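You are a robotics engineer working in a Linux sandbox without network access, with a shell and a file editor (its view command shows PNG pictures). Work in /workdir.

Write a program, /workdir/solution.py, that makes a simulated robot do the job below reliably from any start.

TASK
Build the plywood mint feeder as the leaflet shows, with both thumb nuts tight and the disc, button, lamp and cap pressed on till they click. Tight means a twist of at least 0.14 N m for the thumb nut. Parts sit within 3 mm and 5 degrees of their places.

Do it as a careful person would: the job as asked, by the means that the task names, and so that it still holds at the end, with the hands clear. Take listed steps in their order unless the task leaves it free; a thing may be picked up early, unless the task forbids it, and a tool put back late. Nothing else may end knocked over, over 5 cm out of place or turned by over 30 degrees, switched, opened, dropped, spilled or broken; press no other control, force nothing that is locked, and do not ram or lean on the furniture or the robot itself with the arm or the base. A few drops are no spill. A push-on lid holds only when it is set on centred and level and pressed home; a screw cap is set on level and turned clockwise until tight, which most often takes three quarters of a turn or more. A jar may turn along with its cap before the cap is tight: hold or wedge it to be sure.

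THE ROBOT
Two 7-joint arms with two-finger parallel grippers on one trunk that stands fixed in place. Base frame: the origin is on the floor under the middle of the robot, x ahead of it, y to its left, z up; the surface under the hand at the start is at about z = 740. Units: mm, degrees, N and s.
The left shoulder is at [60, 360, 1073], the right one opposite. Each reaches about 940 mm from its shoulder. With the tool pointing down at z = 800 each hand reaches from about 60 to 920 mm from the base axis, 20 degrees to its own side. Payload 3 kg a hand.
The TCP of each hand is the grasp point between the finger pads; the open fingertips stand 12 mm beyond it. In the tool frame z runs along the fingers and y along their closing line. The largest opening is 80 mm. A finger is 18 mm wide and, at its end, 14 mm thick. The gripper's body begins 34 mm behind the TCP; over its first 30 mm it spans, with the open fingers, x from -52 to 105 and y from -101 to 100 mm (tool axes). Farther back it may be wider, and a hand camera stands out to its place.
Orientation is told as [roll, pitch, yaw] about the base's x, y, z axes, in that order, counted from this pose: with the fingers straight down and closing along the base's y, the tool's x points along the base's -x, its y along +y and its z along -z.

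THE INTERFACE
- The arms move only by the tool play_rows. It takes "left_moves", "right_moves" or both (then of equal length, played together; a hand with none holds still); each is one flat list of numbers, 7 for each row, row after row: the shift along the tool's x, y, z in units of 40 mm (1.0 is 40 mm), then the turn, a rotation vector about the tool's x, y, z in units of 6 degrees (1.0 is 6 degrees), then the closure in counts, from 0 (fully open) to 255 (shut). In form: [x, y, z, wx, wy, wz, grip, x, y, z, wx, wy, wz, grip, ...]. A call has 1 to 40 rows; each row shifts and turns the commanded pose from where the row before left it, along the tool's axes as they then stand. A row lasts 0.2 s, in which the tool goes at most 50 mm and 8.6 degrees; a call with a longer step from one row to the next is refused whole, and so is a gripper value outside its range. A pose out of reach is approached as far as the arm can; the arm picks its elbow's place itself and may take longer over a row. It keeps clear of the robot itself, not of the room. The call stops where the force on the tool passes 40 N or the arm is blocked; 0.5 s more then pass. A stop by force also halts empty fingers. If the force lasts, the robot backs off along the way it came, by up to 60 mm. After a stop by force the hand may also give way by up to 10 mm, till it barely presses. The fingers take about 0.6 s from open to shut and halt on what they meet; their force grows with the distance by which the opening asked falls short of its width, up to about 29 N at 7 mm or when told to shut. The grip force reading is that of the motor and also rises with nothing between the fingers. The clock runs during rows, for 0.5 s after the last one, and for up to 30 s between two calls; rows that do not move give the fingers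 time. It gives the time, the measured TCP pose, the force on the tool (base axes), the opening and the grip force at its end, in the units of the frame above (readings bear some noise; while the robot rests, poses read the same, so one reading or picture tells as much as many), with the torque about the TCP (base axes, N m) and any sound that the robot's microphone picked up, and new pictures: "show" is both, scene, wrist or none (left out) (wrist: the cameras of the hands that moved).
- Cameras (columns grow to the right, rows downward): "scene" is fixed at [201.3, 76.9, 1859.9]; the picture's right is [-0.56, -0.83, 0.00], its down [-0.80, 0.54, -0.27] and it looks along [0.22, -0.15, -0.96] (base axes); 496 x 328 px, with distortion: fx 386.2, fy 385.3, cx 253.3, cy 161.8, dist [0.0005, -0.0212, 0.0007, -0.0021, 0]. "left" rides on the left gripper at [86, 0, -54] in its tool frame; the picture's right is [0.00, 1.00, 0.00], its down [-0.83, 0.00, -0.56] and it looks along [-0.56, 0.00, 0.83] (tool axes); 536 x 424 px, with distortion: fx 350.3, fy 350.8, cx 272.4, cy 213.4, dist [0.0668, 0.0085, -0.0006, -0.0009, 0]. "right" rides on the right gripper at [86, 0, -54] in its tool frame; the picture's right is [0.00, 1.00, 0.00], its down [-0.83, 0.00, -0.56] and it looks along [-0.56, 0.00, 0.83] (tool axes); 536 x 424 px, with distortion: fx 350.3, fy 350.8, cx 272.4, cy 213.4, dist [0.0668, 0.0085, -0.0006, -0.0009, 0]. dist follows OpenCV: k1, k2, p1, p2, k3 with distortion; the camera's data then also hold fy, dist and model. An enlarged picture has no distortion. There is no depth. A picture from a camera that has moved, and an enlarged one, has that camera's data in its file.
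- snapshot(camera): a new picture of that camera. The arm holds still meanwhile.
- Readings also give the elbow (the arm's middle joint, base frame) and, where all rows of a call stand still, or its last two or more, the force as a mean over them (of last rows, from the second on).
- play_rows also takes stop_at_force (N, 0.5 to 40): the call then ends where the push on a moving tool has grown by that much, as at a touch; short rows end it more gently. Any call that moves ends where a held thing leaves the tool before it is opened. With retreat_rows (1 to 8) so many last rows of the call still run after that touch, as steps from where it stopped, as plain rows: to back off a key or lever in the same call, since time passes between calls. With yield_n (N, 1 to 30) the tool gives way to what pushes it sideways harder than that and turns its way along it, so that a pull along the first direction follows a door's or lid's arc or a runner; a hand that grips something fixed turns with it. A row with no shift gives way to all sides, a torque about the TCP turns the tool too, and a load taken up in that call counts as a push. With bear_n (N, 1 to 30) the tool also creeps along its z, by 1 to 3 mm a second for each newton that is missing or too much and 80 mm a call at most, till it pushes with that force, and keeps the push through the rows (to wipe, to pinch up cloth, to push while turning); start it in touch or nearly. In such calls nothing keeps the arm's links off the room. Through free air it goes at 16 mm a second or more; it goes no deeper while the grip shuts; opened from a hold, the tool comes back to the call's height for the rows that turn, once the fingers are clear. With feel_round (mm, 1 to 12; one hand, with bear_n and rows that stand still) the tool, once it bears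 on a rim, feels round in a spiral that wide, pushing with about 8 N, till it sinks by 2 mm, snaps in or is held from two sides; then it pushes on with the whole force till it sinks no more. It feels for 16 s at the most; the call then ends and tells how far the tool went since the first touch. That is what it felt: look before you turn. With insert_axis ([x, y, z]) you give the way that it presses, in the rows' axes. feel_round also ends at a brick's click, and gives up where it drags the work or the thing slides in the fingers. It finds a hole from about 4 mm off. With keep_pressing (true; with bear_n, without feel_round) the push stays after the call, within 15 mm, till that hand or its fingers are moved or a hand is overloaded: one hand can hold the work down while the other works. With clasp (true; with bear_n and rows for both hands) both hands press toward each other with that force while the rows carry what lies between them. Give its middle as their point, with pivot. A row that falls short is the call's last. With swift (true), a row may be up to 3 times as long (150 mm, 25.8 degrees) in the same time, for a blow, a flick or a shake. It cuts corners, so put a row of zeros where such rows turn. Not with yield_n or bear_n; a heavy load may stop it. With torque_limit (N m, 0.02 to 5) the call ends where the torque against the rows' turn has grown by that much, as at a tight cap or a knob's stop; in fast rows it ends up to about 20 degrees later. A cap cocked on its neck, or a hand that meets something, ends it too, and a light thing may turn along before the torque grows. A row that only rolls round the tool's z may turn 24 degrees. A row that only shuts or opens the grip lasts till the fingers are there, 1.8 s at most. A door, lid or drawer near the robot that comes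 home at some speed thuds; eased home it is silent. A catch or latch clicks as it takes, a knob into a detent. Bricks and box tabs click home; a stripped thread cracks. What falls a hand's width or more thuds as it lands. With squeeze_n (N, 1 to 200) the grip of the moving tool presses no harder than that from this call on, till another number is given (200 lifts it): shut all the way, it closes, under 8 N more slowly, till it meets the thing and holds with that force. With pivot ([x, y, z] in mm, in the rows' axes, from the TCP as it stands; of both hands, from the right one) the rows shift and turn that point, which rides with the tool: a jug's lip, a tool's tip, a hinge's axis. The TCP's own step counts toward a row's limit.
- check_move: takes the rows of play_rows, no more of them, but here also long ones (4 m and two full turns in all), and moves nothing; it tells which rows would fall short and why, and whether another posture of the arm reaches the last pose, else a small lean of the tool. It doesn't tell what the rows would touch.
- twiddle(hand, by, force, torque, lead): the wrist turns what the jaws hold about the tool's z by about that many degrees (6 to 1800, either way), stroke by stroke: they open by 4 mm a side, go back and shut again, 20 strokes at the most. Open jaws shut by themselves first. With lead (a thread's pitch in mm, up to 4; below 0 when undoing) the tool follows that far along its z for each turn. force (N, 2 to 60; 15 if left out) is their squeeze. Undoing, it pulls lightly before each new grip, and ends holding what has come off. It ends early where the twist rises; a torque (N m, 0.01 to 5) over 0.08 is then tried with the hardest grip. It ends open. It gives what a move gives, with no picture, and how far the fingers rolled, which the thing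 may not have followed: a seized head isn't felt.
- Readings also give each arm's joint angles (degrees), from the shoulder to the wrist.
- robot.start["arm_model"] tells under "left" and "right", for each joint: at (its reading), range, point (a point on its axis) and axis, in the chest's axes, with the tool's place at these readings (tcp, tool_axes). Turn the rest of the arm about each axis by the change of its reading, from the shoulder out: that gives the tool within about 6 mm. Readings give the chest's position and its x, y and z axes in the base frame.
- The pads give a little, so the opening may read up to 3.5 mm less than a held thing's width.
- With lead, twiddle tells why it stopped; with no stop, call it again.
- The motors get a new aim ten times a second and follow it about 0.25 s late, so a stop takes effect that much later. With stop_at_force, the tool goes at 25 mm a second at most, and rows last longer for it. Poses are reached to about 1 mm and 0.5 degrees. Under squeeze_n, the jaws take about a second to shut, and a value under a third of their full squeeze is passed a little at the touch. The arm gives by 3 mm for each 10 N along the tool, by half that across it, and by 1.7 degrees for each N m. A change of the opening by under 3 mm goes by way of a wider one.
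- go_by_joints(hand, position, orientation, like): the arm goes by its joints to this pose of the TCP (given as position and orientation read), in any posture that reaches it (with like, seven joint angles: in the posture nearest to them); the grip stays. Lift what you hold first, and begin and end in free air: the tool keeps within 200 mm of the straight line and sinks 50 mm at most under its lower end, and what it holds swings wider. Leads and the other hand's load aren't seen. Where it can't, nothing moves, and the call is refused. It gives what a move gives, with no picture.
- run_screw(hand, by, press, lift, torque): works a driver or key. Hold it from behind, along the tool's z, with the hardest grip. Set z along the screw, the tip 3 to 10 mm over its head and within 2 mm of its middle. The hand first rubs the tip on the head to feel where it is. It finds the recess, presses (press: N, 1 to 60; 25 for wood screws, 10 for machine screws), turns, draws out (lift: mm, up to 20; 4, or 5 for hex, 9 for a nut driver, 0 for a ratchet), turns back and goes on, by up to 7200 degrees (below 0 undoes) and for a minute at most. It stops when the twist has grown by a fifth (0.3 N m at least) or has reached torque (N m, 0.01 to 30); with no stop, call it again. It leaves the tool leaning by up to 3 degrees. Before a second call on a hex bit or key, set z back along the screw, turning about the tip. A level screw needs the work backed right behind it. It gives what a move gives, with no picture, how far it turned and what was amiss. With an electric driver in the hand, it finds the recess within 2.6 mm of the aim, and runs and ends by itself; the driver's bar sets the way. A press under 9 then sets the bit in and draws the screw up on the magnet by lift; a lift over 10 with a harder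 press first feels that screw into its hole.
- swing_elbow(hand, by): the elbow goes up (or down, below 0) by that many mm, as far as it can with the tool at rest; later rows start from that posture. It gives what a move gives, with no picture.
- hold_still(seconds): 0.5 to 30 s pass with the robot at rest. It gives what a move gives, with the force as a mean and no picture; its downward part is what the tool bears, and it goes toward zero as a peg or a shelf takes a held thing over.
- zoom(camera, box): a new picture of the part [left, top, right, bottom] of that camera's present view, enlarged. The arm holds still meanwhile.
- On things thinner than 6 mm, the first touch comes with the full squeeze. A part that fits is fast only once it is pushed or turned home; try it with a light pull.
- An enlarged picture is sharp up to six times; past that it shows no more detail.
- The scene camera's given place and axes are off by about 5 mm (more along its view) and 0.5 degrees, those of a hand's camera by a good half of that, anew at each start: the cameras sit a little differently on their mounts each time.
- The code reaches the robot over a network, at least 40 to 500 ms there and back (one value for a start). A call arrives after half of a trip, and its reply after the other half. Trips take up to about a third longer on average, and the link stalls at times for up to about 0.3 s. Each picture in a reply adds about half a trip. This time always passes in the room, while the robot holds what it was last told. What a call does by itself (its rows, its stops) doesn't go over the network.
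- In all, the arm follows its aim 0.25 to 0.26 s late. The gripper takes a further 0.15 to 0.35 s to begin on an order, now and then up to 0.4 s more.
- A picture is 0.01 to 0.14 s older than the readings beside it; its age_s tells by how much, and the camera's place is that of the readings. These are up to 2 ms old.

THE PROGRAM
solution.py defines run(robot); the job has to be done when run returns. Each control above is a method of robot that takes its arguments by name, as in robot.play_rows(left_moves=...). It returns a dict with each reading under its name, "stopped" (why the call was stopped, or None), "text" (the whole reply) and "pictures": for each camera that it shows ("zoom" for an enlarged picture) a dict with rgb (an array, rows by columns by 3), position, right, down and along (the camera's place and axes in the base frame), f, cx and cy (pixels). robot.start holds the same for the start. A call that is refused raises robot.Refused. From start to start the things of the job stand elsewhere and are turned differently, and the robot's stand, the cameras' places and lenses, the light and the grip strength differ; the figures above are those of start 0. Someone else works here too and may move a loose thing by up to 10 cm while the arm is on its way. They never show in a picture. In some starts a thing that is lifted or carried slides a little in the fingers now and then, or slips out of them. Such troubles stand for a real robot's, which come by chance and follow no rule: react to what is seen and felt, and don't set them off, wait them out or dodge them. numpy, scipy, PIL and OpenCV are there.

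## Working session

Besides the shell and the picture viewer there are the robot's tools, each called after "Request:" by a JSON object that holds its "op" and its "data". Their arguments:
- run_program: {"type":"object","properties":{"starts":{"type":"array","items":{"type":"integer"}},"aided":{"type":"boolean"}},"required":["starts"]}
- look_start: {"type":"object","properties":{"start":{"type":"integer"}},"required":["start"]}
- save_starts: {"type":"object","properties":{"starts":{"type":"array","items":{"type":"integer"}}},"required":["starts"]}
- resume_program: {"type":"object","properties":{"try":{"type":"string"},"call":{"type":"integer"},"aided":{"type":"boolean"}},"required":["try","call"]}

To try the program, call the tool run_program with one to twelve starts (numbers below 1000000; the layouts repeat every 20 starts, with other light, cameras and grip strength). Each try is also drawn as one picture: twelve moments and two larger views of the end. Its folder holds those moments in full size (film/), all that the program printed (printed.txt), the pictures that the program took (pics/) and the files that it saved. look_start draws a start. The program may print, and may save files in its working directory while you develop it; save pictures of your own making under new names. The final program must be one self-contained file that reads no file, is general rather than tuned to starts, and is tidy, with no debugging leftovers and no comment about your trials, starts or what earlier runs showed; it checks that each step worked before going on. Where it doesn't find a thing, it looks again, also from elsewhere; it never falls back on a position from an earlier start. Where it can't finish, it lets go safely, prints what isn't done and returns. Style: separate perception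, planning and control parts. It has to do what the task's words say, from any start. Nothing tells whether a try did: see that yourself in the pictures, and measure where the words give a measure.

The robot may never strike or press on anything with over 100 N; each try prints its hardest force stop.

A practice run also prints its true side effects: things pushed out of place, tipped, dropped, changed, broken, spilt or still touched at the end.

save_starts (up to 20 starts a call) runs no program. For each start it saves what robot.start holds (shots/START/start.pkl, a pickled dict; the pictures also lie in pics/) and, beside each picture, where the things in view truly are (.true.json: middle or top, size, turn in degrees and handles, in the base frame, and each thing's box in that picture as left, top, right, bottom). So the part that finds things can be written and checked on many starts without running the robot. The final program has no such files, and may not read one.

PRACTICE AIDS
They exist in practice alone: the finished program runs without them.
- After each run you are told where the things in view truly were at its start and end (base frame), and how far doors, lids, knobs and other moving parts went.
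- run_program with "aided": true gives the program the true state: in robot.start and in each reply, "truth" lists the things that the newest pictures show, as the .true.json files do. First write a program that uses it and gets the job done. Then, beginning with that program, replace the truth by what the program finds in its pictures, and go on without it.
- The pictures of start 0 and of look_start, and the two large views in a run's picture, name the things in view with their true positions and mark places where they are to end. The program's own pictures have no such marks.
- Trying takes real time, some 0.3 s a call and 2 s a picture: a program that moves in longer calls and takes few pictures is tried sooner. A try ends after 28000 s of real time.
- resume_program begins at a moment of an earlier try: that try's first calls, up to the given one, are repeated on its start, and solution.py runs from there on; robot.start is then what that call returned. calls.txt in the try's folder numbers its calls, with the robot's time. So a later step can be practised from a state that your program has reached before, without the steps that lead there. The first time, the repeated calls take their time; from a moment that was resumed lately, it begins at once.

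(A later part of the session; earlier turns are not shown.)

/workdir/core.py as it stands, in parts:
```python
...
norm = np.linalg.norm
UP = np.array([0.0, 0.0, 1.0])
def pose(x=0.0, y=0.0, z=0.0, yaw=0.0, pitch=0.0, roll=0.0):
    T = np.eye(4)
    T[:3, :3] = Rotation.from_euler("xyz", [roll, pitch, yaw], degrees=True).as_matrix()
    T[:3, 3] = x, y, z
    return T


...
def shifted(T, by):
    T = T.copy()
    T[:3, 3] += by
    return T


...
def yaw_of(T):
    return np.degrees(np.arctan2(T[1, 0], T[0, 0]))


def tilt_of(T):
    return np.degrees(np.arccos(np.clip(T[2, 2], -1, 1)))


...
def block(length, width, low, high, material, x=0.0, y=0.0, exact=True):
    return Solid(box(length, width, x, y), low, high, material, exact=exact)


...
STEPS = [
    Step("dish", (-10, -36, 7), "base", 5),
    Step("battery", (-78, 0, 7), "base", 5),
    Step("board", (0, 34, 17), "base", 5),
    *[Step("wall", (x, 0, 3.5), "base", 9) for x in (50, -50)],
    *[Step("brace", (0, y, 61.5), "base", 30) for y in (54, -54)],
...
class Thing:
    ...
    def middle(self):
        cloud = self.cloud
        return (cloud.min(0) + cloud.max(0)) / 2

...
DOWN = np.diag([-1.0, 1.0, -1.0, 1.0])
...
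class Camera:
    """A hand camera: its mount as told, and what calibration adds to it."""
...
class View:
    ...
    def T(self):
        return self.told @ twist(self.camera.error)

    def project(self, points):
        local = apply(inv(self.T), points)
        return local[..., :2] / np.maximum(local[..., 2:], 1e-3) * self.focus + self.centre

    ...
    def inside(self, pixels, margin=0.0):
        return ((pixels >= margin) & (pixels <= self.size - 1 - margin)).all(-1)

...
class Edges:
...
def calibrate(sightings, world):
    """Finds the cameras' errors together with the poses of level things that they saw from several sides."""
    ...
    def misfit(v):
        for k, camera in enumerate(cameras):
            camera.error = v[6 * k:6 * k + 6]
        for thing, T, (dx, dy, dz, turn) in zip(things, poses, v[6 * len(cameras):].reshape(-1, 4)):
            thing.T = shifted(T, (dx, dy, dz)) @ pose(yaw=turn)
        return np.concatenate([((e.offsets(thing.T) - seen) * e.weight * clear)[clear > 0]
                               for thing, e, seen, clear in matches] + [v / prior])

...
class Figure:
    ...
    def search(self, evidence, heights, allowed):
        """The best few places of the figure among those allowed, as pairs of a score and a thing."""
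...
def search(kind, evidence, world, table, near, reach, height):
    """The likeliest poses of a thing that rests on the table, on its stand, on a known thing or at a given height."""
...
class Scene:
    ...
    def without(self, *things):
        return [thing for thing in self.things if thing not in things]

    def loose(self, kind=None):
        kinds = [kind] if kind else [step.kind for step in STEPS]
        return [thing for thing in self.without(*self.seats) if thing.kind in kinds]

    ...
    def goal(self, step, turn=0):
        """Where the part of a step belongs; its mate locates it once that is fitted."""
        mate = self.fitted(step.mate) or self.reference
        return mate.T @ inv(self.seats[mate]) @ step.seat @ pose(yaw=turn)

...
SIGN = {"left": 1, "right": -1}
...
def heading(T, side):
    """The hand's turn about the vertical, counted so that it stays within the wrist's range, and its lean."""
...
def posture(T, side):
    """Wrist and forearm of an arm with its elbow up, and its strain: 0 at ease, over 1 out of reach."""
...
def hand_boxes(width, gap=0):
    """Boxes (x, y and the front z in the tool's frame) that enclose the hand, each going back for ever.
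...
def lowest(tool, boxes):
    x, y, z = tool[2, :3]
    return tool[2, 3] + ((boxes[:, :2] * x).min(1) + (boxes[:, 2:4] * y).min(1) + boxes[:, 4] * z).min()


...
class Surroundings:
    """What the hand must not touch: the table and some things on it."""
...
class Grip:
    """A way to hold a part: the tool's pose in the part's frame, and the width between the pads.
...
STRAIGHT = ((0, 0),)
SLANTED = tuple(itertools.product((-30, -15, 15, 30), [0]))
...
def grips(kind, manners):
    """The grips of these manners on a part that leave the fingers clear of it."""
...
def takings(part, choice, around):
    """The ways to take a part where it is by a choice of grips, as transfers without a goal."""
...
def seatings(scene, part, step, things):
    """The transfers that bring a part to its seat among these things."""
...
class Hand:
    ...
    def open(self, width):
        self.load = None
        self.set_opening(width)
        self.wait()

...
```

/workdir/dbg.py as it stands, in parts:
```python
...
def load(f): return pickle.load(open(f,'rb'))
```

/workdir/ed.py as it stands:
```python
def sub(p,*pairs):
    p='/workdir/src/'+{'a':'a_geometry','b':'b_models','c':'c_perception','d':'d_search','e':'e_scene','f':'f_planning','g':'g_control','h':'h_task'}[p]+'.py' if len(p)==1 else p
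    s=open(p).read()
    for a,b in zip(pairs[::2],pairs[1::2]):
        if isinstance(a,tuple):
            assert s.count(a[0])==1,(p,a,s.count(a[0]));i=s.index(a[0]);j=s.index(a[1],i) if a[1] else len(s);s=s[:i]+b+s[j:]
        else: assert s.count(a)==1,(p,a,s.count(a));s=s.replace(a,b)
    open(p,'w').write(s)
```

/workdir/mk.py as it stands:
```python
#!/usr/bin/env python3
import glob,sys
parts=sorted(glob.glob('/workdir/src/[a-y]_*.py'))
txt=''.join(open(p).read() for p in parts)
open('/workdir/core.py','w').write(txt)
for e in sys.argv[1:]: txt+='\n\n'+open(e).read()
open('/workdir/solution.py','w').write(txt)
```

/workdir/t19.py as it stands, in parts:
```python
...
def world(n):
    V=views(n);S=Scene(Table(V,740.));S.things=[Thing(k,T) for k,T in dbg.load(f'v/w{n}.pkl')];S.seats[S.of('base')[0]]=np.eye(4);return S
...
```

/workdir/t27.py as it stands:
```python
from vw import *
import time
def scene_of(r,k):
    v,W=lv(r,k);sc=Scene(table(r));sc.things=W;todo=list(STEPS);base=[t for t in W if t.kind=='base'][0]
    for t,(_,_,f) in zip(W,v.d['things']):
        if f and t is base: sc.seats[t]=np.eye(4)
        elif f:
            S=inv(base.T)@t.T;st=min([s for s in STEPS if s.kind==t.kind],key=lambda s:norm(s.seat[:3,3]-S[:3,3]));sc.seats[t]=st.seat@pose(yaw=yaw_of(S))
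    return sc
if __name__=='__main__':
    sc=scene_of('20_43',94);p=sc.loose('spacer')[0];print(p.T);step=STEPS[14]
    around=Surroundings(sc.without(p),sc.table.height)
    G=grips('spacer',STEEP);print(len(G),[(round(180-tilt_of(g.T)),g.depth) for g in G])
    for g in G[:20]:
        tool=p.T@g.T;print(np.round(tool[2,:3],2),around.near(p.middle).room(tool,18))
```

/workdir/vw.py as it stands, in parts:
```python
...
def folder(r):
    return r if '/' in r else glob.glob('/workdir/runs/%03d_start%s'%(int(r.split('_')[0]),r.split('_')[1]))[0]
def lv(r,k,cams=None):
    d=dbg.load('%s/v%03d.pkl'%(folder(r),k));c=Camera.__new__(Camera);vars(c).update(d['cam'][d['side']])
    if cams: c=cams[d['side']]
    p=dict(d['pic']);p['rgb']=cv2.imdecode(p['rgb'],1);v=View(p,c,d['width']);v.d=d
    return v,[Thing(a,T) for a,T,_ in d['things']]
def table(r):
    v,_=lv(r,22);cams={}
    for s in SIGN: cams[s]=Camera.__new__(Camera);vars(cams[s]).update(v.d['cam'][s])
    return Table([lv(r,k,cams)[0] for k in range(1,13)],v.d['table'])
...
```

```bash
cd /workdir && python3 -c "
import pickle,glob
f=sorted(glob.glob('shots/*/start.pkl'))[3]
d=pickle.load(open(f,'rb'));print(f,d.keys());print(d['text'][:1500]);print(d['arm_model'].keys())
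"; cat vw.py; cat lq.py
```

```text
shots/11/start.pkl dict_keys(['stopped', 'text', 'clock', 'left_position', 'left_orientation', 'left_contact_force', 'left_moment', 'left_width', 'left_gripper_force', 'left_joint angles', 'left_elbow', 'right_position', 'right_orientation', 'right_contact_force', 'right_moment', 'right_width', 'right_gripper_force', 'right_joint angles', 'right_elbow', 'chest position', 'chest axes', 'pictures', 'arm_model'])
clock: 0.0
left_position: [597.3, -5.4, 1054.9]
left_orientation: [0.0, 0.0, 0.0]
left_contact_force: [0.2, -0.7, 0.9]
left_moment: [0.03, 0.0, 0.02]
left_width: 79.9
left_gripper_force: 0.0
left_joint angles: [28.5, 18.6, 6.5, 96.1, -2.3, 65.5, 35.7]
left_elbow: [214.2, 266.6, 1345.6]
right_position: [543.5, -436.1, 1081.9]
right_orientation: [0.0, 0.0, 0.1]
right_contact_force: [-0.1, 0.1, -0.4]
right_moment: [0.03, -0.01, -0.05]
right_width: 80.0
right_gripper_force: 0.0
right_joint angles: [-8.9, -10.4, -0.1, 128.7, 0.0, 61.7, -9.0]
right_elbow: [86.4, -364.1, 1398.4]
chest position: [0.0, 0.3, 1073.1]
chest axes: [[1.0, 0.0004, 0.0], [-0.0004, 1.0, 0.0], [0.0, 0.0, 1.0]]
dict_keys(['left', 'right'])
# load a saved view: lv(run folder, k)
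import os;os.environ['OMP_NUM_THREADS']=os.environ['OPENBLAS_NUM_THREADS']='1'
import core,dbg,sys,glob
from core import *
def folder(r):
    return r if '/' in r else glob.glob('/workdir/runs/%03d_start%s'%(int(r.split('_')[0]),r.split('_')[1]))[0]
def lv(r,k,cams=None):
    d=dbg.load('%s/v%03d.pkl'%(folder(r),k));c=Camera.__new__(Camera);vars(c).update(d['cam'][d['side']])
    if cams: c=cams[d['side']]
    p=dict(d['pic']);p['rgb']=cv2.imdecode(p['rgb'],1);v=View(p,c,d['width']);v.d=d
    return v,[Thing(a,T) for a,T,_ in d['things']]
def table(r):
    v,_=lv(r,22);cams={}
    for s in SIGN: cams[s]=Camera.__new__(Camera);vars(cams[s]).update(v.d['cam'][s])
    return Table([lv(r,k,cams)[0] for k in range(1,13)],v.d['table'])
if __name__=='__main__':
    ims=[]
    for a in sys.argv[1:]:
        r,ks,*kind=a.split(':')
        for k in ks.split(','):
            v,W=lv(r,int(k));sel=[t for t in W if not kind or t.kind in kind[0].split(',')]
            if kind and '+' in kind[0]:
                t=min([t for t in W if t.kind==kind[0].split(',')[0]],key=lambda t:norm(t.middle-v.tool[:3,3]));print(k,fit(t,[v],[o for o in W if o is not t],(2,.5,2,1,3,2),v.tool),untwist(inv(v.tool)@t.T@DOWN))
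            im=dbg.overlay(core,v,sel,W,k=1);cv2.putText(im,'%s v%s'%(r,k),(4,16),0,.55,(0,255,255),1);ims.append(im)
    dbg.sheet(ims,3 if len(ims)!=4 else 2,'/workdir/v/a.png')
import sys,re
from vw import folder
L=open(folder(sys.argv[1])+'/log.txt').read();i=L.index(sys.argv[2]) if sys.argv[2] else 0;n=int(sys.argv[4]) if len(sys.argv)>4 else 20
for l in L[i:].split('\n'):
    if re.search(sys.argv[3],l) and not re.match(r' *! (take|seat|set_down|relocate|carry_out|hand_over|make_way) ',l):
        l=re.sub(r'\[\d+\], \[\d+\], Table| M\[[^]]*\]| cpu[\d.]+| j7 -?\d+|\'|stop_at_','',l.strip());l=re.sub(r'= (sight\w*|locate)\((\w+)\([^)]*\)',r'\1 \2',l);print(re.sub(' +',' ',l)[:170]);n-=1
        if not n: break
```

```bash
cd /workdir && python3 - <<'E'
from ed import sub
sub('c','''    """Finds the cameras' errors together with the poses of level things that they saw from several sides."""
''','''    """Finds the cameras' errors together with the poses of level things that they saw from several sides.

    The first thing keeps its height unless the pictures clearly gainsay it.
    """
''',
'''    prior = np.r_[np.tile([4, 4, 8, 0.4, 0.4, 0.4], len(cameras)), np.tile([20, 20, 10, 20], len(things))]
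''','''    prior = np.r_[np.tile([4, 4, 8, 0.4, 0.4, 0.4], len(cameras)), np.tile([20, 20, 10, 20], len(things))]
    free = np.ones((len(things), 4))
''',
'''zip(things, poses, v[6 * len(cameras):].reshape(-1, 4)):''','''zip(things, poses, v[6 * len(cameras):].reshape(-1, 4) * free):''',
'''        x = least_squares(misfit, x, loss="soft_l1", f_scale=0.3, x_scale=prior).x
    return np.median(abs(misfit(x)))''','''        x = least_squares(misfit, x, loss="soft_l1", f_scale=0.3, x_scale=prior).x
        misfit(x)
        free[0, 2] = abs(things[0].T[2, 3] - poses[0][2, 3]) > 4''')
E
python3 mk.py dev.py
cat > t42.py <<'E'
# offline calibration
from t27 import *
import re
cv2.setNumThreads(1)
for r in sys.argv[1:]:
    v,W=lv(r,13);cams={}
    for s in SIGN: cams[s]=Camera.__new__(Camera);vars(cams[s]).update(v.d['cam'][s])
    V=[lv(r,k,cams)[0] for k in range(1,21)]
    base=[t for t in W if t.kind=='base'][0];deck=[t for t in W if t.kind=='deck']
    t0=time.time()
    calibrate([(t,v) for t in (base,*deck) for v in V if v.inside(v.project(t.middle),40)],W)
    old=re.search(r'= calibrate.*',open(folder(r)+'/log.txt').read()).group(0)
    print(r,'%.0fs'%(time.time()-t0),'base',base.T[:3,3].round(1),'deck',[d.T[:3,3].round(1) for d in deck],[c.error.round(2) for c in cams.values()]);print('     ',old[-170:], lv(r,22)[0].d['table'])
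E
python3 t42.py 24_57 24_49 24_46 24_55
```

```text
24_57 8s base [558.7 122.8 740. ] deck [array([ 485.3, -139.4,  762.7])] [array([ 2.33, -1.82, -0.86, -0.14, -0.01, -0.02]), array([ 0.71,  1.5 ,  3.28, -0.19,  0.04, -0.36])]
      = calibrate([13], [4]) -> 0.20 [array([ 2.28, -2.89,  0.95, -0.22,  0.01, -0.02]), array([ 0.7 ,  0.57,  5.04, -0.24,  0.03, -0.35])] cpu5.0 738.0446634604326
24_49 7s base [529.4  28.  740. ] deck [array([ 435.6, -239.3,  761.6])] [array([-0.23,  1.56, -0.5 , -0.2 , -0.06,  0.08]), array([-0.28,  1.46,  0.76,  0.1 ,  0.26,  0.65])]
      = calibrate([14], [4]) -> 0.30 [array([-0.14,  0.61,  0.72, -0.29, -0.07,  0.07]), array([-0.38,  0.67,  2.02,  0.04,  0.27,  0.66])] cpu5.7 738.6310218320353
24_46 7s base [462.2 -37.3 740. ] deck [array([ 385.5, -289.6,  761.9])] [array([-2.48,  0.35,  0.79,  0.01,  0.31,  0.23]), array([-0.11, -1.43,  0.5 , -0.27,  0.09, -0.25])]
      = calibrate([13], [4]) -> 0.23 [array([-2.5 ,  0.55,  0.47,  0.03,  0.31,  0.24]), array([-0.09, -1.18,  0.18, -0.24,  0.08, -0.24])] cpu5.1 740.3490249757857
24_55 8s base [475.   64.3 740. ] deck [array([ 385.2, -189.6,  762.5])] [array([ 0.92, -0.04, -0.05,  0.08,  0.01,  0.01]), array([-0.41, -0.78,  3.3 , -0.06,  0.04, -0.22])]
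      = calibrate([13], [4]) -> 0.20 [array([ 0.9 ,  0.32, -0.49,  0.13,  0.01,  0.02]), array([-0.39, -0.48,  2.85, -0.03,  0.04, -0.23])] cpu6.5 740.4759333066868
```

```bash
cd /workdir && cat > t43.py <<'E'
from t27 import *
for r,k in (('24_49',29),('24_57',30)):
    sc=scene_of(r,k);dz=740-sc.table.height
    for t in sc.things: t.T=shifted(t.T,dz*UP)
    sc.table.height=740.
    p=sc.loose('board')[0];step=STEPS[2];print(r,p.T[:3,3].round(1),yaw_of(p.T))
    around=Surroundings(sc.without(p),740.)
    for m in (STRAIGHT,SLANTED):
        T=list(takings(p,grips('board',m),around));print(len(grips('board',m)),'takings',sorted({(w.grip.width,round(w.grip.depth,1),round(180-tilt_of(w.taken)),round(w.room,1)) for w in T}))
    for w in seatings(sc,p,step,sc.things)[:6]: print('  ',w.side,w.grip.width,round(w.grip.depth,1),round(180-tilt_of(w.taken)),'room %.1f gap %.0f cost %.1f'%(w.room,w.gap,w.cost))
E
python3 t43.py; python3 vw.py 24_49:24,27:board
```

```text
24_49 [536.9 195.2 750. ] -87.19022370584207
10 takings []
24 takings [(70, 6, 15, 8.0), (70, 6, 30, 7.0), (70, 8.5, 15, 8.0), (70, 8.5, 30, 8.0)]
24_57 [768.7 476.6 740. ] 117.46206658533572
10 takings [(15.8, 8.5, 0, 8.0), (44.6, 8.5, 0, 8.0)]
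24 takings []
   left 15.8 8.5 0 room 8.0 gap 28 cost 5.1
   left 15.8 8.5 0 room 8.0 gap 28 cost 5.1
```

View /workdir/v/a.png

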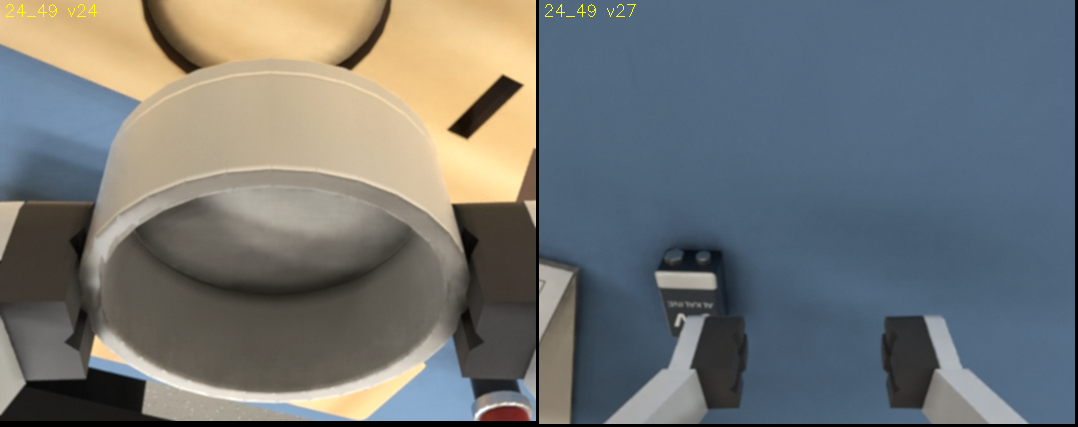

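```bash
cd /workdir && python3 - <<'E'
from t27 import *
sc=scene_of('24_49',29)
for t in sc.things: print(t.kind,t.T[:3,3].round(0),round(yaw_of(t.T)),round(tilt_of(t.T)))
E
python3 vw.py 24_49:13,14,15,16:board
```

```text
leaflet [756.  60. 740.] -6 0
base [529.  27. 738.] -94 0
deck [ 435. -239.  761.] -90 0
deck riser [ 435. -239.  739.] -90 0
holder [ 586. -214.  739.] 0 0
wall [420. 226. 742.] 90 0
wall [420. 176. 742.] -90 0
wall rack [420. 201. 739.] -90 0
disc [632. 213. 739.] -90 0
bridge [383.  11. 755.] 180 0
plate riser [383.  11. 739.] -90 0
plate [510. 355. 755.] 90 0
plate riser [510. 355. 739.] 90 0
brace [432. 355. 742.] 90 0
brace [387. 356. 742.] 90 0
brace rack [410. 355. 739.] 90 0
board [537. 195. 749.] -87 0
board riser [537. 195. 739.] -87 0
dish [493.  40. 746.] 116 0
cap [ 681. -224.  739.] -42 0
servo [ 557. -385.  748.] 173 90
tube [650. -87. 739.] -62 0
battery [783. 318. 739.] -76 0
nut [ 456. -117.  739.] 125 0
nut [ 723. -277.  739.] -89 0
button [384. -99. 739.] 152 0
lamp [ 655. -324.  739.] -33 0
spacer [426. -11. 739.] -86 0
spacer [ 420. -430.  739.] 180 0
```

View /workdir/v/a.png

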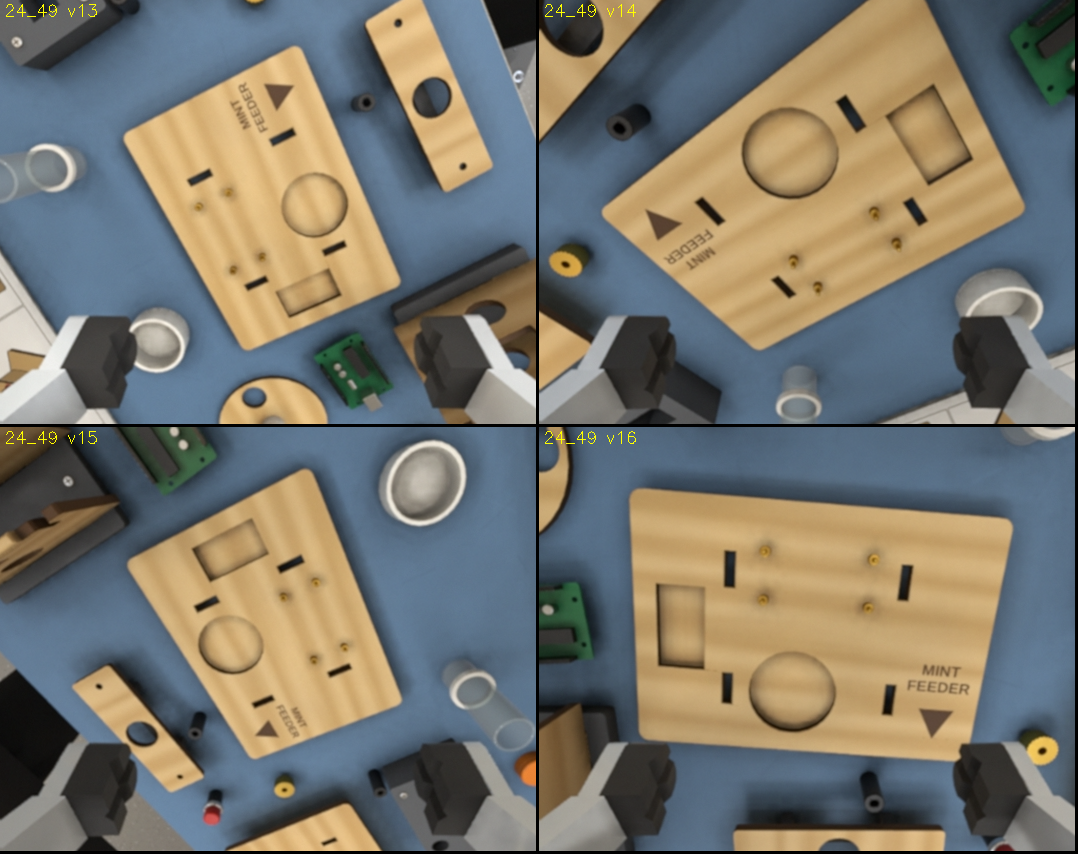

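```bash
cd /workdir && python3 - <<'E'
from ed import sub
sub('f','''    """The grips of these manners on a part that leave the fingers clear of it."""
''','''    """The grips of these manners on a part that leave the fingers clear of it.

    On flat sides, slanted fingers may also hold with their lower corners alone.
    """
''','''        for turn, (tilt, aside), depth in itertools.product(turns, manners, (3, 6, 8.5)):
            T = pose(*middle, turn, tilt) @ DOWN @ pose(aside, 0, -depth)
            found.append(Grip(shape, T, width, depth, price + min(abs(tilt), 30) / 8 + (depth - 3 + abs(aside)) / 10))
''','''        for turn, (tilt, aside) in itertools.product(turns, manners):
            corner = [8.5 + 7 * np.tan(np.radians(abs(tilt)))] if manners == SLANTED and kind in FLAT_SIDED else []
            for depth in (3, 6, 8.5, *corner):
                T = pose(*middle, turn, tilt) @ DOWN @ pose(aside, 0, -depth)
                cost = price + min(abs(tilt), 30) / 8 + (depth - 3 + abs(aside)) / 10 + (depth > 8.5)
                found.append(Grip(shape, T, width, depth, cost))
''','((-28, 0, 9.5), [0], 15.8, 3)','((-28, 0, 10.5), [0], 15.8, 3.5)')
sub('b','''TWO_FOLD = (''','''FLAT_SIDED = ("battery", "board", "plate", "bridge")
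TWO_FOLD = (''','block(9.5, 4, 1.6, 5.6, "steel", -7, 6.6, False)','block(9.5, 4, 1.6, 6, "steel", -7, 6.6, False)')
E
python3 mk.py dev.py; python3 t43.py; python3 - <<'E'
from t27 import *
sc=scene_of('24_57',30)
for t in sc.things:
    if norm(t.middle[:2]-[768,476])<250: print(t.kind,t.T[:3,3].round(0),round(yaw_of(t.T)),round(tilt_of(t.T)))
p=sc.loose('board')[0];p.T[2,3]=740
for g in grips('board',STRAIGHT)+grips('board',SLANTED):
    T=p.T@g.T
    if lowest(T,hand_boxes(g.width)[:6])>741: print(g.width,round(g.depth,1),round(180-tilt_of(T)),round(heading(T,'left')[0]),[round(posture(shifted(T,h*UP),'left')[2],2) for h in (0,60,120)])
E
```

```text
24_49 [536.9 195.2 750. ] -87.19022370584207
10 takings []
50 takings [(15.8, np.float64(10.4), 15, 2.1), (15.8, np.float64(10.4), 15, 6.6), (15.8, np.float64(12.5), 30, 6.5), (70, 6, 15, 8.0), (70, 6, 30, 7.0), (70, 8.5, 15, 8.0), (70, 8.5, 30, 8.0), (70, np.float64(10.4), 15, 8.0), (70, np.float64(12.5), 30, 8.0)]
   left 70 10.4 15 room 8.0 gap 80 cost 8.0
   left 15.8 10.4 15 room 6.6 gap 28 cost 8.7
   left 15.8 10.4 15 room 2.1 gap 28 cost 10.0
   left 70 12.5 30 room 8.0 gap 80 cost 10.2
   right 70 10.4 15 room 8.0 gap 80 cost 10.5
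   left 15.8 12.5 30 room 6.5 gap 28 cost 10.8
24_57 [768.7 476.6 740. ] 117.46206658533572
10 takings [(15.8, 8.5, 0, 8.0), (44.6, 8.5, 0, 8.0)]
50 takings [(15.8, np.float64(10.4), 15, 8.0), (15.8, np.float64(12.5), 30, 8.0), (44.6, np.float64(10.4), 15, 8.0), (44.6, np.float64(12.5), 30, 8.0)]
   left 15.8 8.5 0 room 8.0 gap 28 cost 5.5
   left 15.8 8.5 0 room 8.0 gap 28 cost 5.5
   left 44.6 10.4 15 room 8.0 gap 57 cost 6.6
   left 15.8 10.4 15 room 8.0 gap 28 cost 8.6
   left 15.8 10.4 15 room 8.0 gap 28 cost 8.6
   left 15.8 10.4 15 room 8.0 gap 28 cost 10.5
disc [712. 324. 738.] -86 0
plate [561. 455. 754.] -90 0
plate riser [561. 455. 738.] -90 0
board [769. 477. 738.] 117 0
44.6 8.5 0 -63 [0, 0, 0]
44.6 8.5 0 117 [np.float64(1.04), np.float64(1.04), np.float64(1.04)]
15.8 8.5 0 -153 [0, 0, 0]
15.8 8.5 0 27 [0, 0, 0]
44.6 10.4 15 -63 [0, 0, 0]
44.6 10.4 15 -63 [0, 0, 0]
44.6 10.4 15 117 [np.float64(1.55), np.float64(1.51), np.float64(1.45)]
44.6 10.4 15 117 [np.float64(0.32), np.float64(0.39), np.float64(0.47)]
44.6 12.5 30 -63 [0, 0, 0]
44.6 12.5 30 -63 [np.float64(0.57), np.float64(0.41), np.float64(0.35)]
44.6 12.5 30 117 [np.float64(1.81), np.float64(1.76), np.float64(1.69)]
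44.6 12.5 30 117 [0, 0, 0]
15.8 10.4 15 -153 [np.float64(0.91), np.float64(0.8), np.float64(0.8)]
15.8 10.4 15 -153 [0, 0, 0]
15.8 10.4 15 27 [0, 0, 0]
15.8 10.4 15 27 [np.float64(0.91), np.float64(0.8), np.float64(0.8)]
11.8 12.5 30 -63 [np.float64(0.84), np.float64(0.68), np.float64(0.63)]
11.8 12.5 30 117 [np.float64(1.81), np.float64(1.77), np.float64(1.7)]
15.8 12.5 30 -153 [np.float64(2.21), np.float64(2.1), np.float64(2.1)]
15.8 12.5 30 -153 [np.float64(0.0), 0, 0]
15.8 12.5 30 27 [np.float64(0.0), 0, 0]
15.8 12.5 30 27 [np.float64(2.21), np.float64(2.1), np.float64(2.1)]
```

```bash
cd /workdir && python3 - <<'E'
from ed import sub
sub('f','((-28, 0, 10.5), [0], 15.8, 3.5)','((-28, 0, 10.5), [0], 15.8, 5)','((-28, 0, 7), [90], 11.8, 3)','((-28, 0, 7), [90], 11.8, 4)')
E
python3 mk.py dev.py; (python3 t19.py 20 21 22 23 24 25 26 27 28 29 > o1.txt 2>&1 &) ; python3 t19.py 30 31 32 33 34 35 36 37 38 39 > o2.txt 2>&1; sleep 20; cut -c1-420 o1.txt o2.txt
```

```text
20 16s [dish] ahead 0.0; RELOC cap l c1.9 r8.0 l0->[660. 320.]; board l c5.6 r3.1 l0
21 18s board l c8.0 r8.0 l15; [servo]; RELOC servo r c9.0 r8.0 l30->[ 480. -520.]; NO button
22 10s board l c8.9 r8.0 l0
23 12s board l c4.8 r8.0 l0
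24 17s board l c5.2 r4.4 l0; [servo]; RELOC servo r c3.0 r8.0 l0->[ 360. -550.]; servo r c5.8 r8.0 l15; [nut]; RELOC nut r c3.8 r8.0 l15->[ 600. -280.]
25 35s board l c4.9 r6.4 l0; brace l c6.4 r7.3 l15; [lamp]; RELOC lamp r c8.8 r5.6 l30->[ 480. -430.]; [spacer]; RELOC spacer r c2.5 r3.6 l0->[ 660. -250.]
26 32s [dish] ahead 0.0; RELOC nut r c2.3 r3.3 l0->[ 690. -430.]; battery l c9.5 r3.1 l15; board l c4.8 r7.1 l0; servo r c5.0 r8.0 l15; [lamp]; RELOC lamp r c8.6 r8.0 l30->[ 600. -520.]; NO cap
27 13s [dish] ahead 0.0; RELOC nut r c2.8 r4.0 l0->[ 420. -460.]; brace r c4.7 r7.0 l0; brace r c4.8 r7.0 l0; spacer r c4.9 r1.3 l0
30 19s board l c4.8 r7.6 l0; NO button; [spacer]; RELOC spacer r c2.5 r3.5 l0->[ 540. -430.]; [nut]; RELOC nut r c3.8 r8.0 l15->[ 540. -430.]
31 11s board l c4.8 r7.4 l0
32 10s board l c5.0 r6.1 l0; NO servo
33 14s board l c8.0 r8.0 l15; lamp r c5.2 r7.2 l15; [nut]; RELOC nut r c3.8 r7.9 l15->[ 450. -490.]
34 18s board l c5.1 r4.9 l0; [nut]; RELOC nut r c9.6 r8.0 l30->[ 570. -370.]; NO cap
35 24s [dish] ahead 0.0; RELOC nut r c1.9 r8.0 l0->[ 660. -190.]; board l c4.8 r7.6 l0; brace l c6.4 r7.3 l15; [servo]; RELOC servo r c4.3 r8.0 l0->[ 690. -370.]; servo r c6.5 r8.0 l15
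36 15s [dish] ahead 0.0; RELOC nut r c2.9 r4.3 l0->[ 420. -520.]; servo r c5.0 r8.0 l15
37 13s battery l c6.0 r8.0 l15; board l c6.6 r8.0 l15; NO servo; NO button
38 11s battery r c10.4 r7.5 l15; board l c7.0 r8.0 l0; NO lamp; NO spacer
39 13s board l c4.9 r6.1 l0
```

```bash
cd /workdir && cut -c1-300 o1.txt | tail -2; grep -h "> take(way\[board" runs/02[0-4]_*/log.txt | cut -c1-80; ls -d runs/02[0-4]_* | tr '\n' ' '; python3 - <<'E'
from t19 import *
S=world(22);p=S.loose('board')[0];print(p.T[:3,3],yaw_of(p.T),S.goal(STEPS[2])[:3,3],yaw_of(S.goal(STEPS[2])))
for t in S.things:
    if norm(t.middle[:2]-p.middle[:2])<200: print(t.kind,t.T[:3,3].round(0),round(yaw_of(t.T)),round(tilt_of(t.T)))
around=Surroundings(S.without(p),740.)
for m in (STRAIGHT,SLANTED):
    T=list(takings(p,grips('board',m),around));print(sorted({(w.grip.width,round(float(w.grip.depth),1),round(180-tilt_of(w.taken)),round(w.room,1),w.side[0],round(heading(w.taken,w.side)[0])) for w in T}))
for w in seatings(S,p,STEPS[2],S.things)[:6]: print('  ',w.side,w.grip.width,round(w.grip.depth,1),round(180-tilt_of(w.taken)),'room %.1f gap %.0f cost %.1f'%(w.room,w.gap,w.cost))
E
```

```text
27 13s [dish] ahead 0.0; RELOC nut r c2.8 r4.0 l0->[ 420. -460.]; brace r c4.7 r7.0 l0; brace r c4.8 r7.0 l0; spacer r c4.9 r1.3 l0
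28 23s board r c10.6 r8.0 l15; FAIL nut; NO cap
  > take(way[board left w70 gap80 room2.9 c5.7 lean0 (513.4 -39.4 757.1 y-94.9 t
  > take(way[board left w70 gap80 room8.0 c4.8 lean0 (544.3 -73.7 756.7 y-91.8 t
  > take(way[board right w70 gap80 room8.0 c5.0 lean0 (544.3 -73.7 756.7 y-91.8 
  > take(way[board left w16 gap28 room6.0 c5.0 lean0 (544.3 -73.7 756.7 y-91.8 t
  > take(way[board left w45 gap57 room8.0 c2.5 lean0 (465.3 -11.6 757.4 y-88.2 t
  > take(way[board left w70 gap80 room7.8 c4.8 lean0 (659.9 -30.6 757.0 y-95.2 t
  > take(way[board left w16 gap28 room3.8 c7.4 lean15 (554.0 10.3 757.5 y-89.9 t
  > take(way[board left w70 gap80 room4.0 c5.3 lean0 (454.3 -39.8 756.5 y-90.0 t
  > take(way[board left w70 gap80 room6.9 c4.9 lean0 (497.5 76.1 756.5 y-89.7 t0
  > take(way[board left w70 gap80 room7.1 c4.8 lean0 (495.5 -30.9 757.2 y-78.6 t
  > take(way[board right w45 gap57 room2.3 c3.3 lean0 (495.5 -31.1 757.7 y-78.6 
  > take(way[board right w45 gap50 room2.3 c3.8 lean0 (495.5 -31.1 757.7 y-78.6 
  > take(way[board right w45 gap50 room2.2 c3.8 lean0 (495.5 -31.1 757.7 y-78.6 
  > take(way[board right w45 gap50 room2.2 c3.9 lean0 (495.5 -31.1 757.7 y-78.6 
  > take(way[board right w45 gap50 room2.2 c3.8 lean0 (495.5 -31.1 757.7 y-78.6 
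  > take(way[board right w45 gap50 room2.3 c3.7 lean0 (495.5 -31.1 757.7 y-78.6 
  > take(way[board right w45 gap50 room2.2 c3.8 lean0 (495.5 -31.1 757.7 y-78.6 
  > take(way[board right w45 gap50 room2.3 c3.8 lean0 (495.5 -31.1 757.7 y-78.6 
  > take(way[board right w45 gap50 room2.3 c3.8 lean0 (495.5 -31.1 757.7 y-78.6 
      > take(way[board left w16 gap21 room8.0 c10.2 lean40 (570.0 410.0 739.8 y0
  > take(way[board left w45 gap57 room8.0 c3.5 lean0 (464.9 -122.6 756.5 y108.2 
  > take(way[board left w16 gap28 room3.8 c7.3 lean15 (563.5 26.8 756.2 y-94.1 t
  > take(way[board left w16 gap28 room2.1 c10.4 lean30 (563.5 26.8 756.2 y-94.1 
  > take(way[board left w70 gap80 room5.2 c5.0 lean0 (563.5 26.8 756.2 y-94.1 t0
  > take(way[board left w70 gap80 room5.9 c5.0 lean0 (452.1 -29.0 756.1 y-89.1 t
  > take(way[board left w70 gap80 room4.7 c5.1 lean0 (672.0 28.1 757.8 y-147.8 t
  > take(way[board left w70 gap80 room3.0 c5.6 lean0 (514.1 -41.0 756.6 y-93.8 t
  > take(way[board left w70 gap80 room8.0 c4.8 lean0 (544.8 -74.3 756.5 y-91.6 t
  > take(way[board right w70 gap80 room8.0 c5.0 lean0 (544.8 -74.3 756.5 y-91.6 
  > take(way[board left w70 gap80 room8.0 c4.8 lean0 (659.8 -30.7 756.7 y-95.3 t
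  > take(way[board left w16 gap28 room6.0 c5.2 lean0 (659.6 -30.8 757.0 y-95.3 t
  > take(way[board left w16 gap28 room3.8 c7.4 lean15 (562.5 -87.6 756.2 y-89.3 
  > take(way[board right w16 gap28 room3.9 c7.8 lean15 (562.5 -87.6 756.2 y-89.3
  > take(way[board left w16 gap24 room2.0 c10.8 lean30 (562.5 -87.6 756.2 y-89.3
  > take(way[board left w16 gap28 room8.0 c7.0 lean0 (665.6 -45.0 756.9 y-90.9 t
  > take(way[board left w70 gap80 room6.9 c4.9 lean0 (495.4 -30.8 757.5 y-78.6 t
  > take(way[board left w70 gap80 room4.9 c5.1 lean0 (671.9 28.2 757.9 y-147.8 t
  > take(way[board left w70 gap80 room7.4 c4.8 lean0 (509.2 63.8 757.5 y-91.3 t0
  > take(way[board left w45 gap57 room8.0 c2.3 lean0 (472.1 -99.4 757.4 y83.6 t0
  > take(way[board left w16 gap28 room8.0 c5.1 lean0 (592.7 126.5 755.0 y-84.1 t
  > take(way[board left w16 gap28 room8.0 c5.1 lean0 (592.7 126.5 755.0 y-84.1 t
  > take(way[board left w16 gap28 room8.0 c5.1 lean0 (592.7 126.5 755.0 y-84.1 t
  > take(way[board left w16 gap28 room8.0 c5.1 lean0 (592.7 126.5 755.0 y-84.1 t
  > take(way[board left w16 gap28 room8.0 c5.1 lean0 (592.7 126.5 755.0 y-84.1 t
  > take(way[board left w16 gap28 room8.0 c5.1 lean0 (592.7 126.5 755.0 y-84.1 t
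  > take(way[board left w70 gap80 room7.3 c4.8 lean0 (565.7 18.2 756.9 y-93.7 t0
runs/020_start40 runs/020_start43 runs/020_start47 runs/020_start50 runs/021_start41 runs/021_start44 runs/021_start45 runs/021_start46 runs/021_start48 runs/021_start49 runs/021_start52 runs/021_start54 runs/022_start60 runs/022_start63 runs/022_start70 runs/022_start73 runs/023_start46 runs/024_start42 runs/024_start46 runs/024_start49 runs/024_start54 runs/024_start55 runs/024_start56 runs/024_start57 runs/024_start59 [817.65 274.03 740.  ] -138.41761668697333 [665.01 -45.65 757.  ] -90.73788359603307
disc [755. 146. 740.] -78 0
board [818. 274. 740.] -138 0
battery [685. 246. 740.] -64 0
[(15.8, 8.5, 0, 8.0, 'l', -48)]
[(15.8, 10.4, 15, 8.0, 'l', -48), (15.8, 12.5, 30, 8.0, 'l', -48), (15.8, 12.5, 30, 8.0, 'l', 132)]
   left 15.8 8.5 0 room 8.0 gap 28 cost 8.9
   left 15.8 10.4 15 room 8.0 gap 28 cost 10.4
   left 15.8 12.5 30 room 8.0 gap 21 cost 12.7
   left 15.8 12.5 30 room 8.0 gap 21 cost 14.6
```

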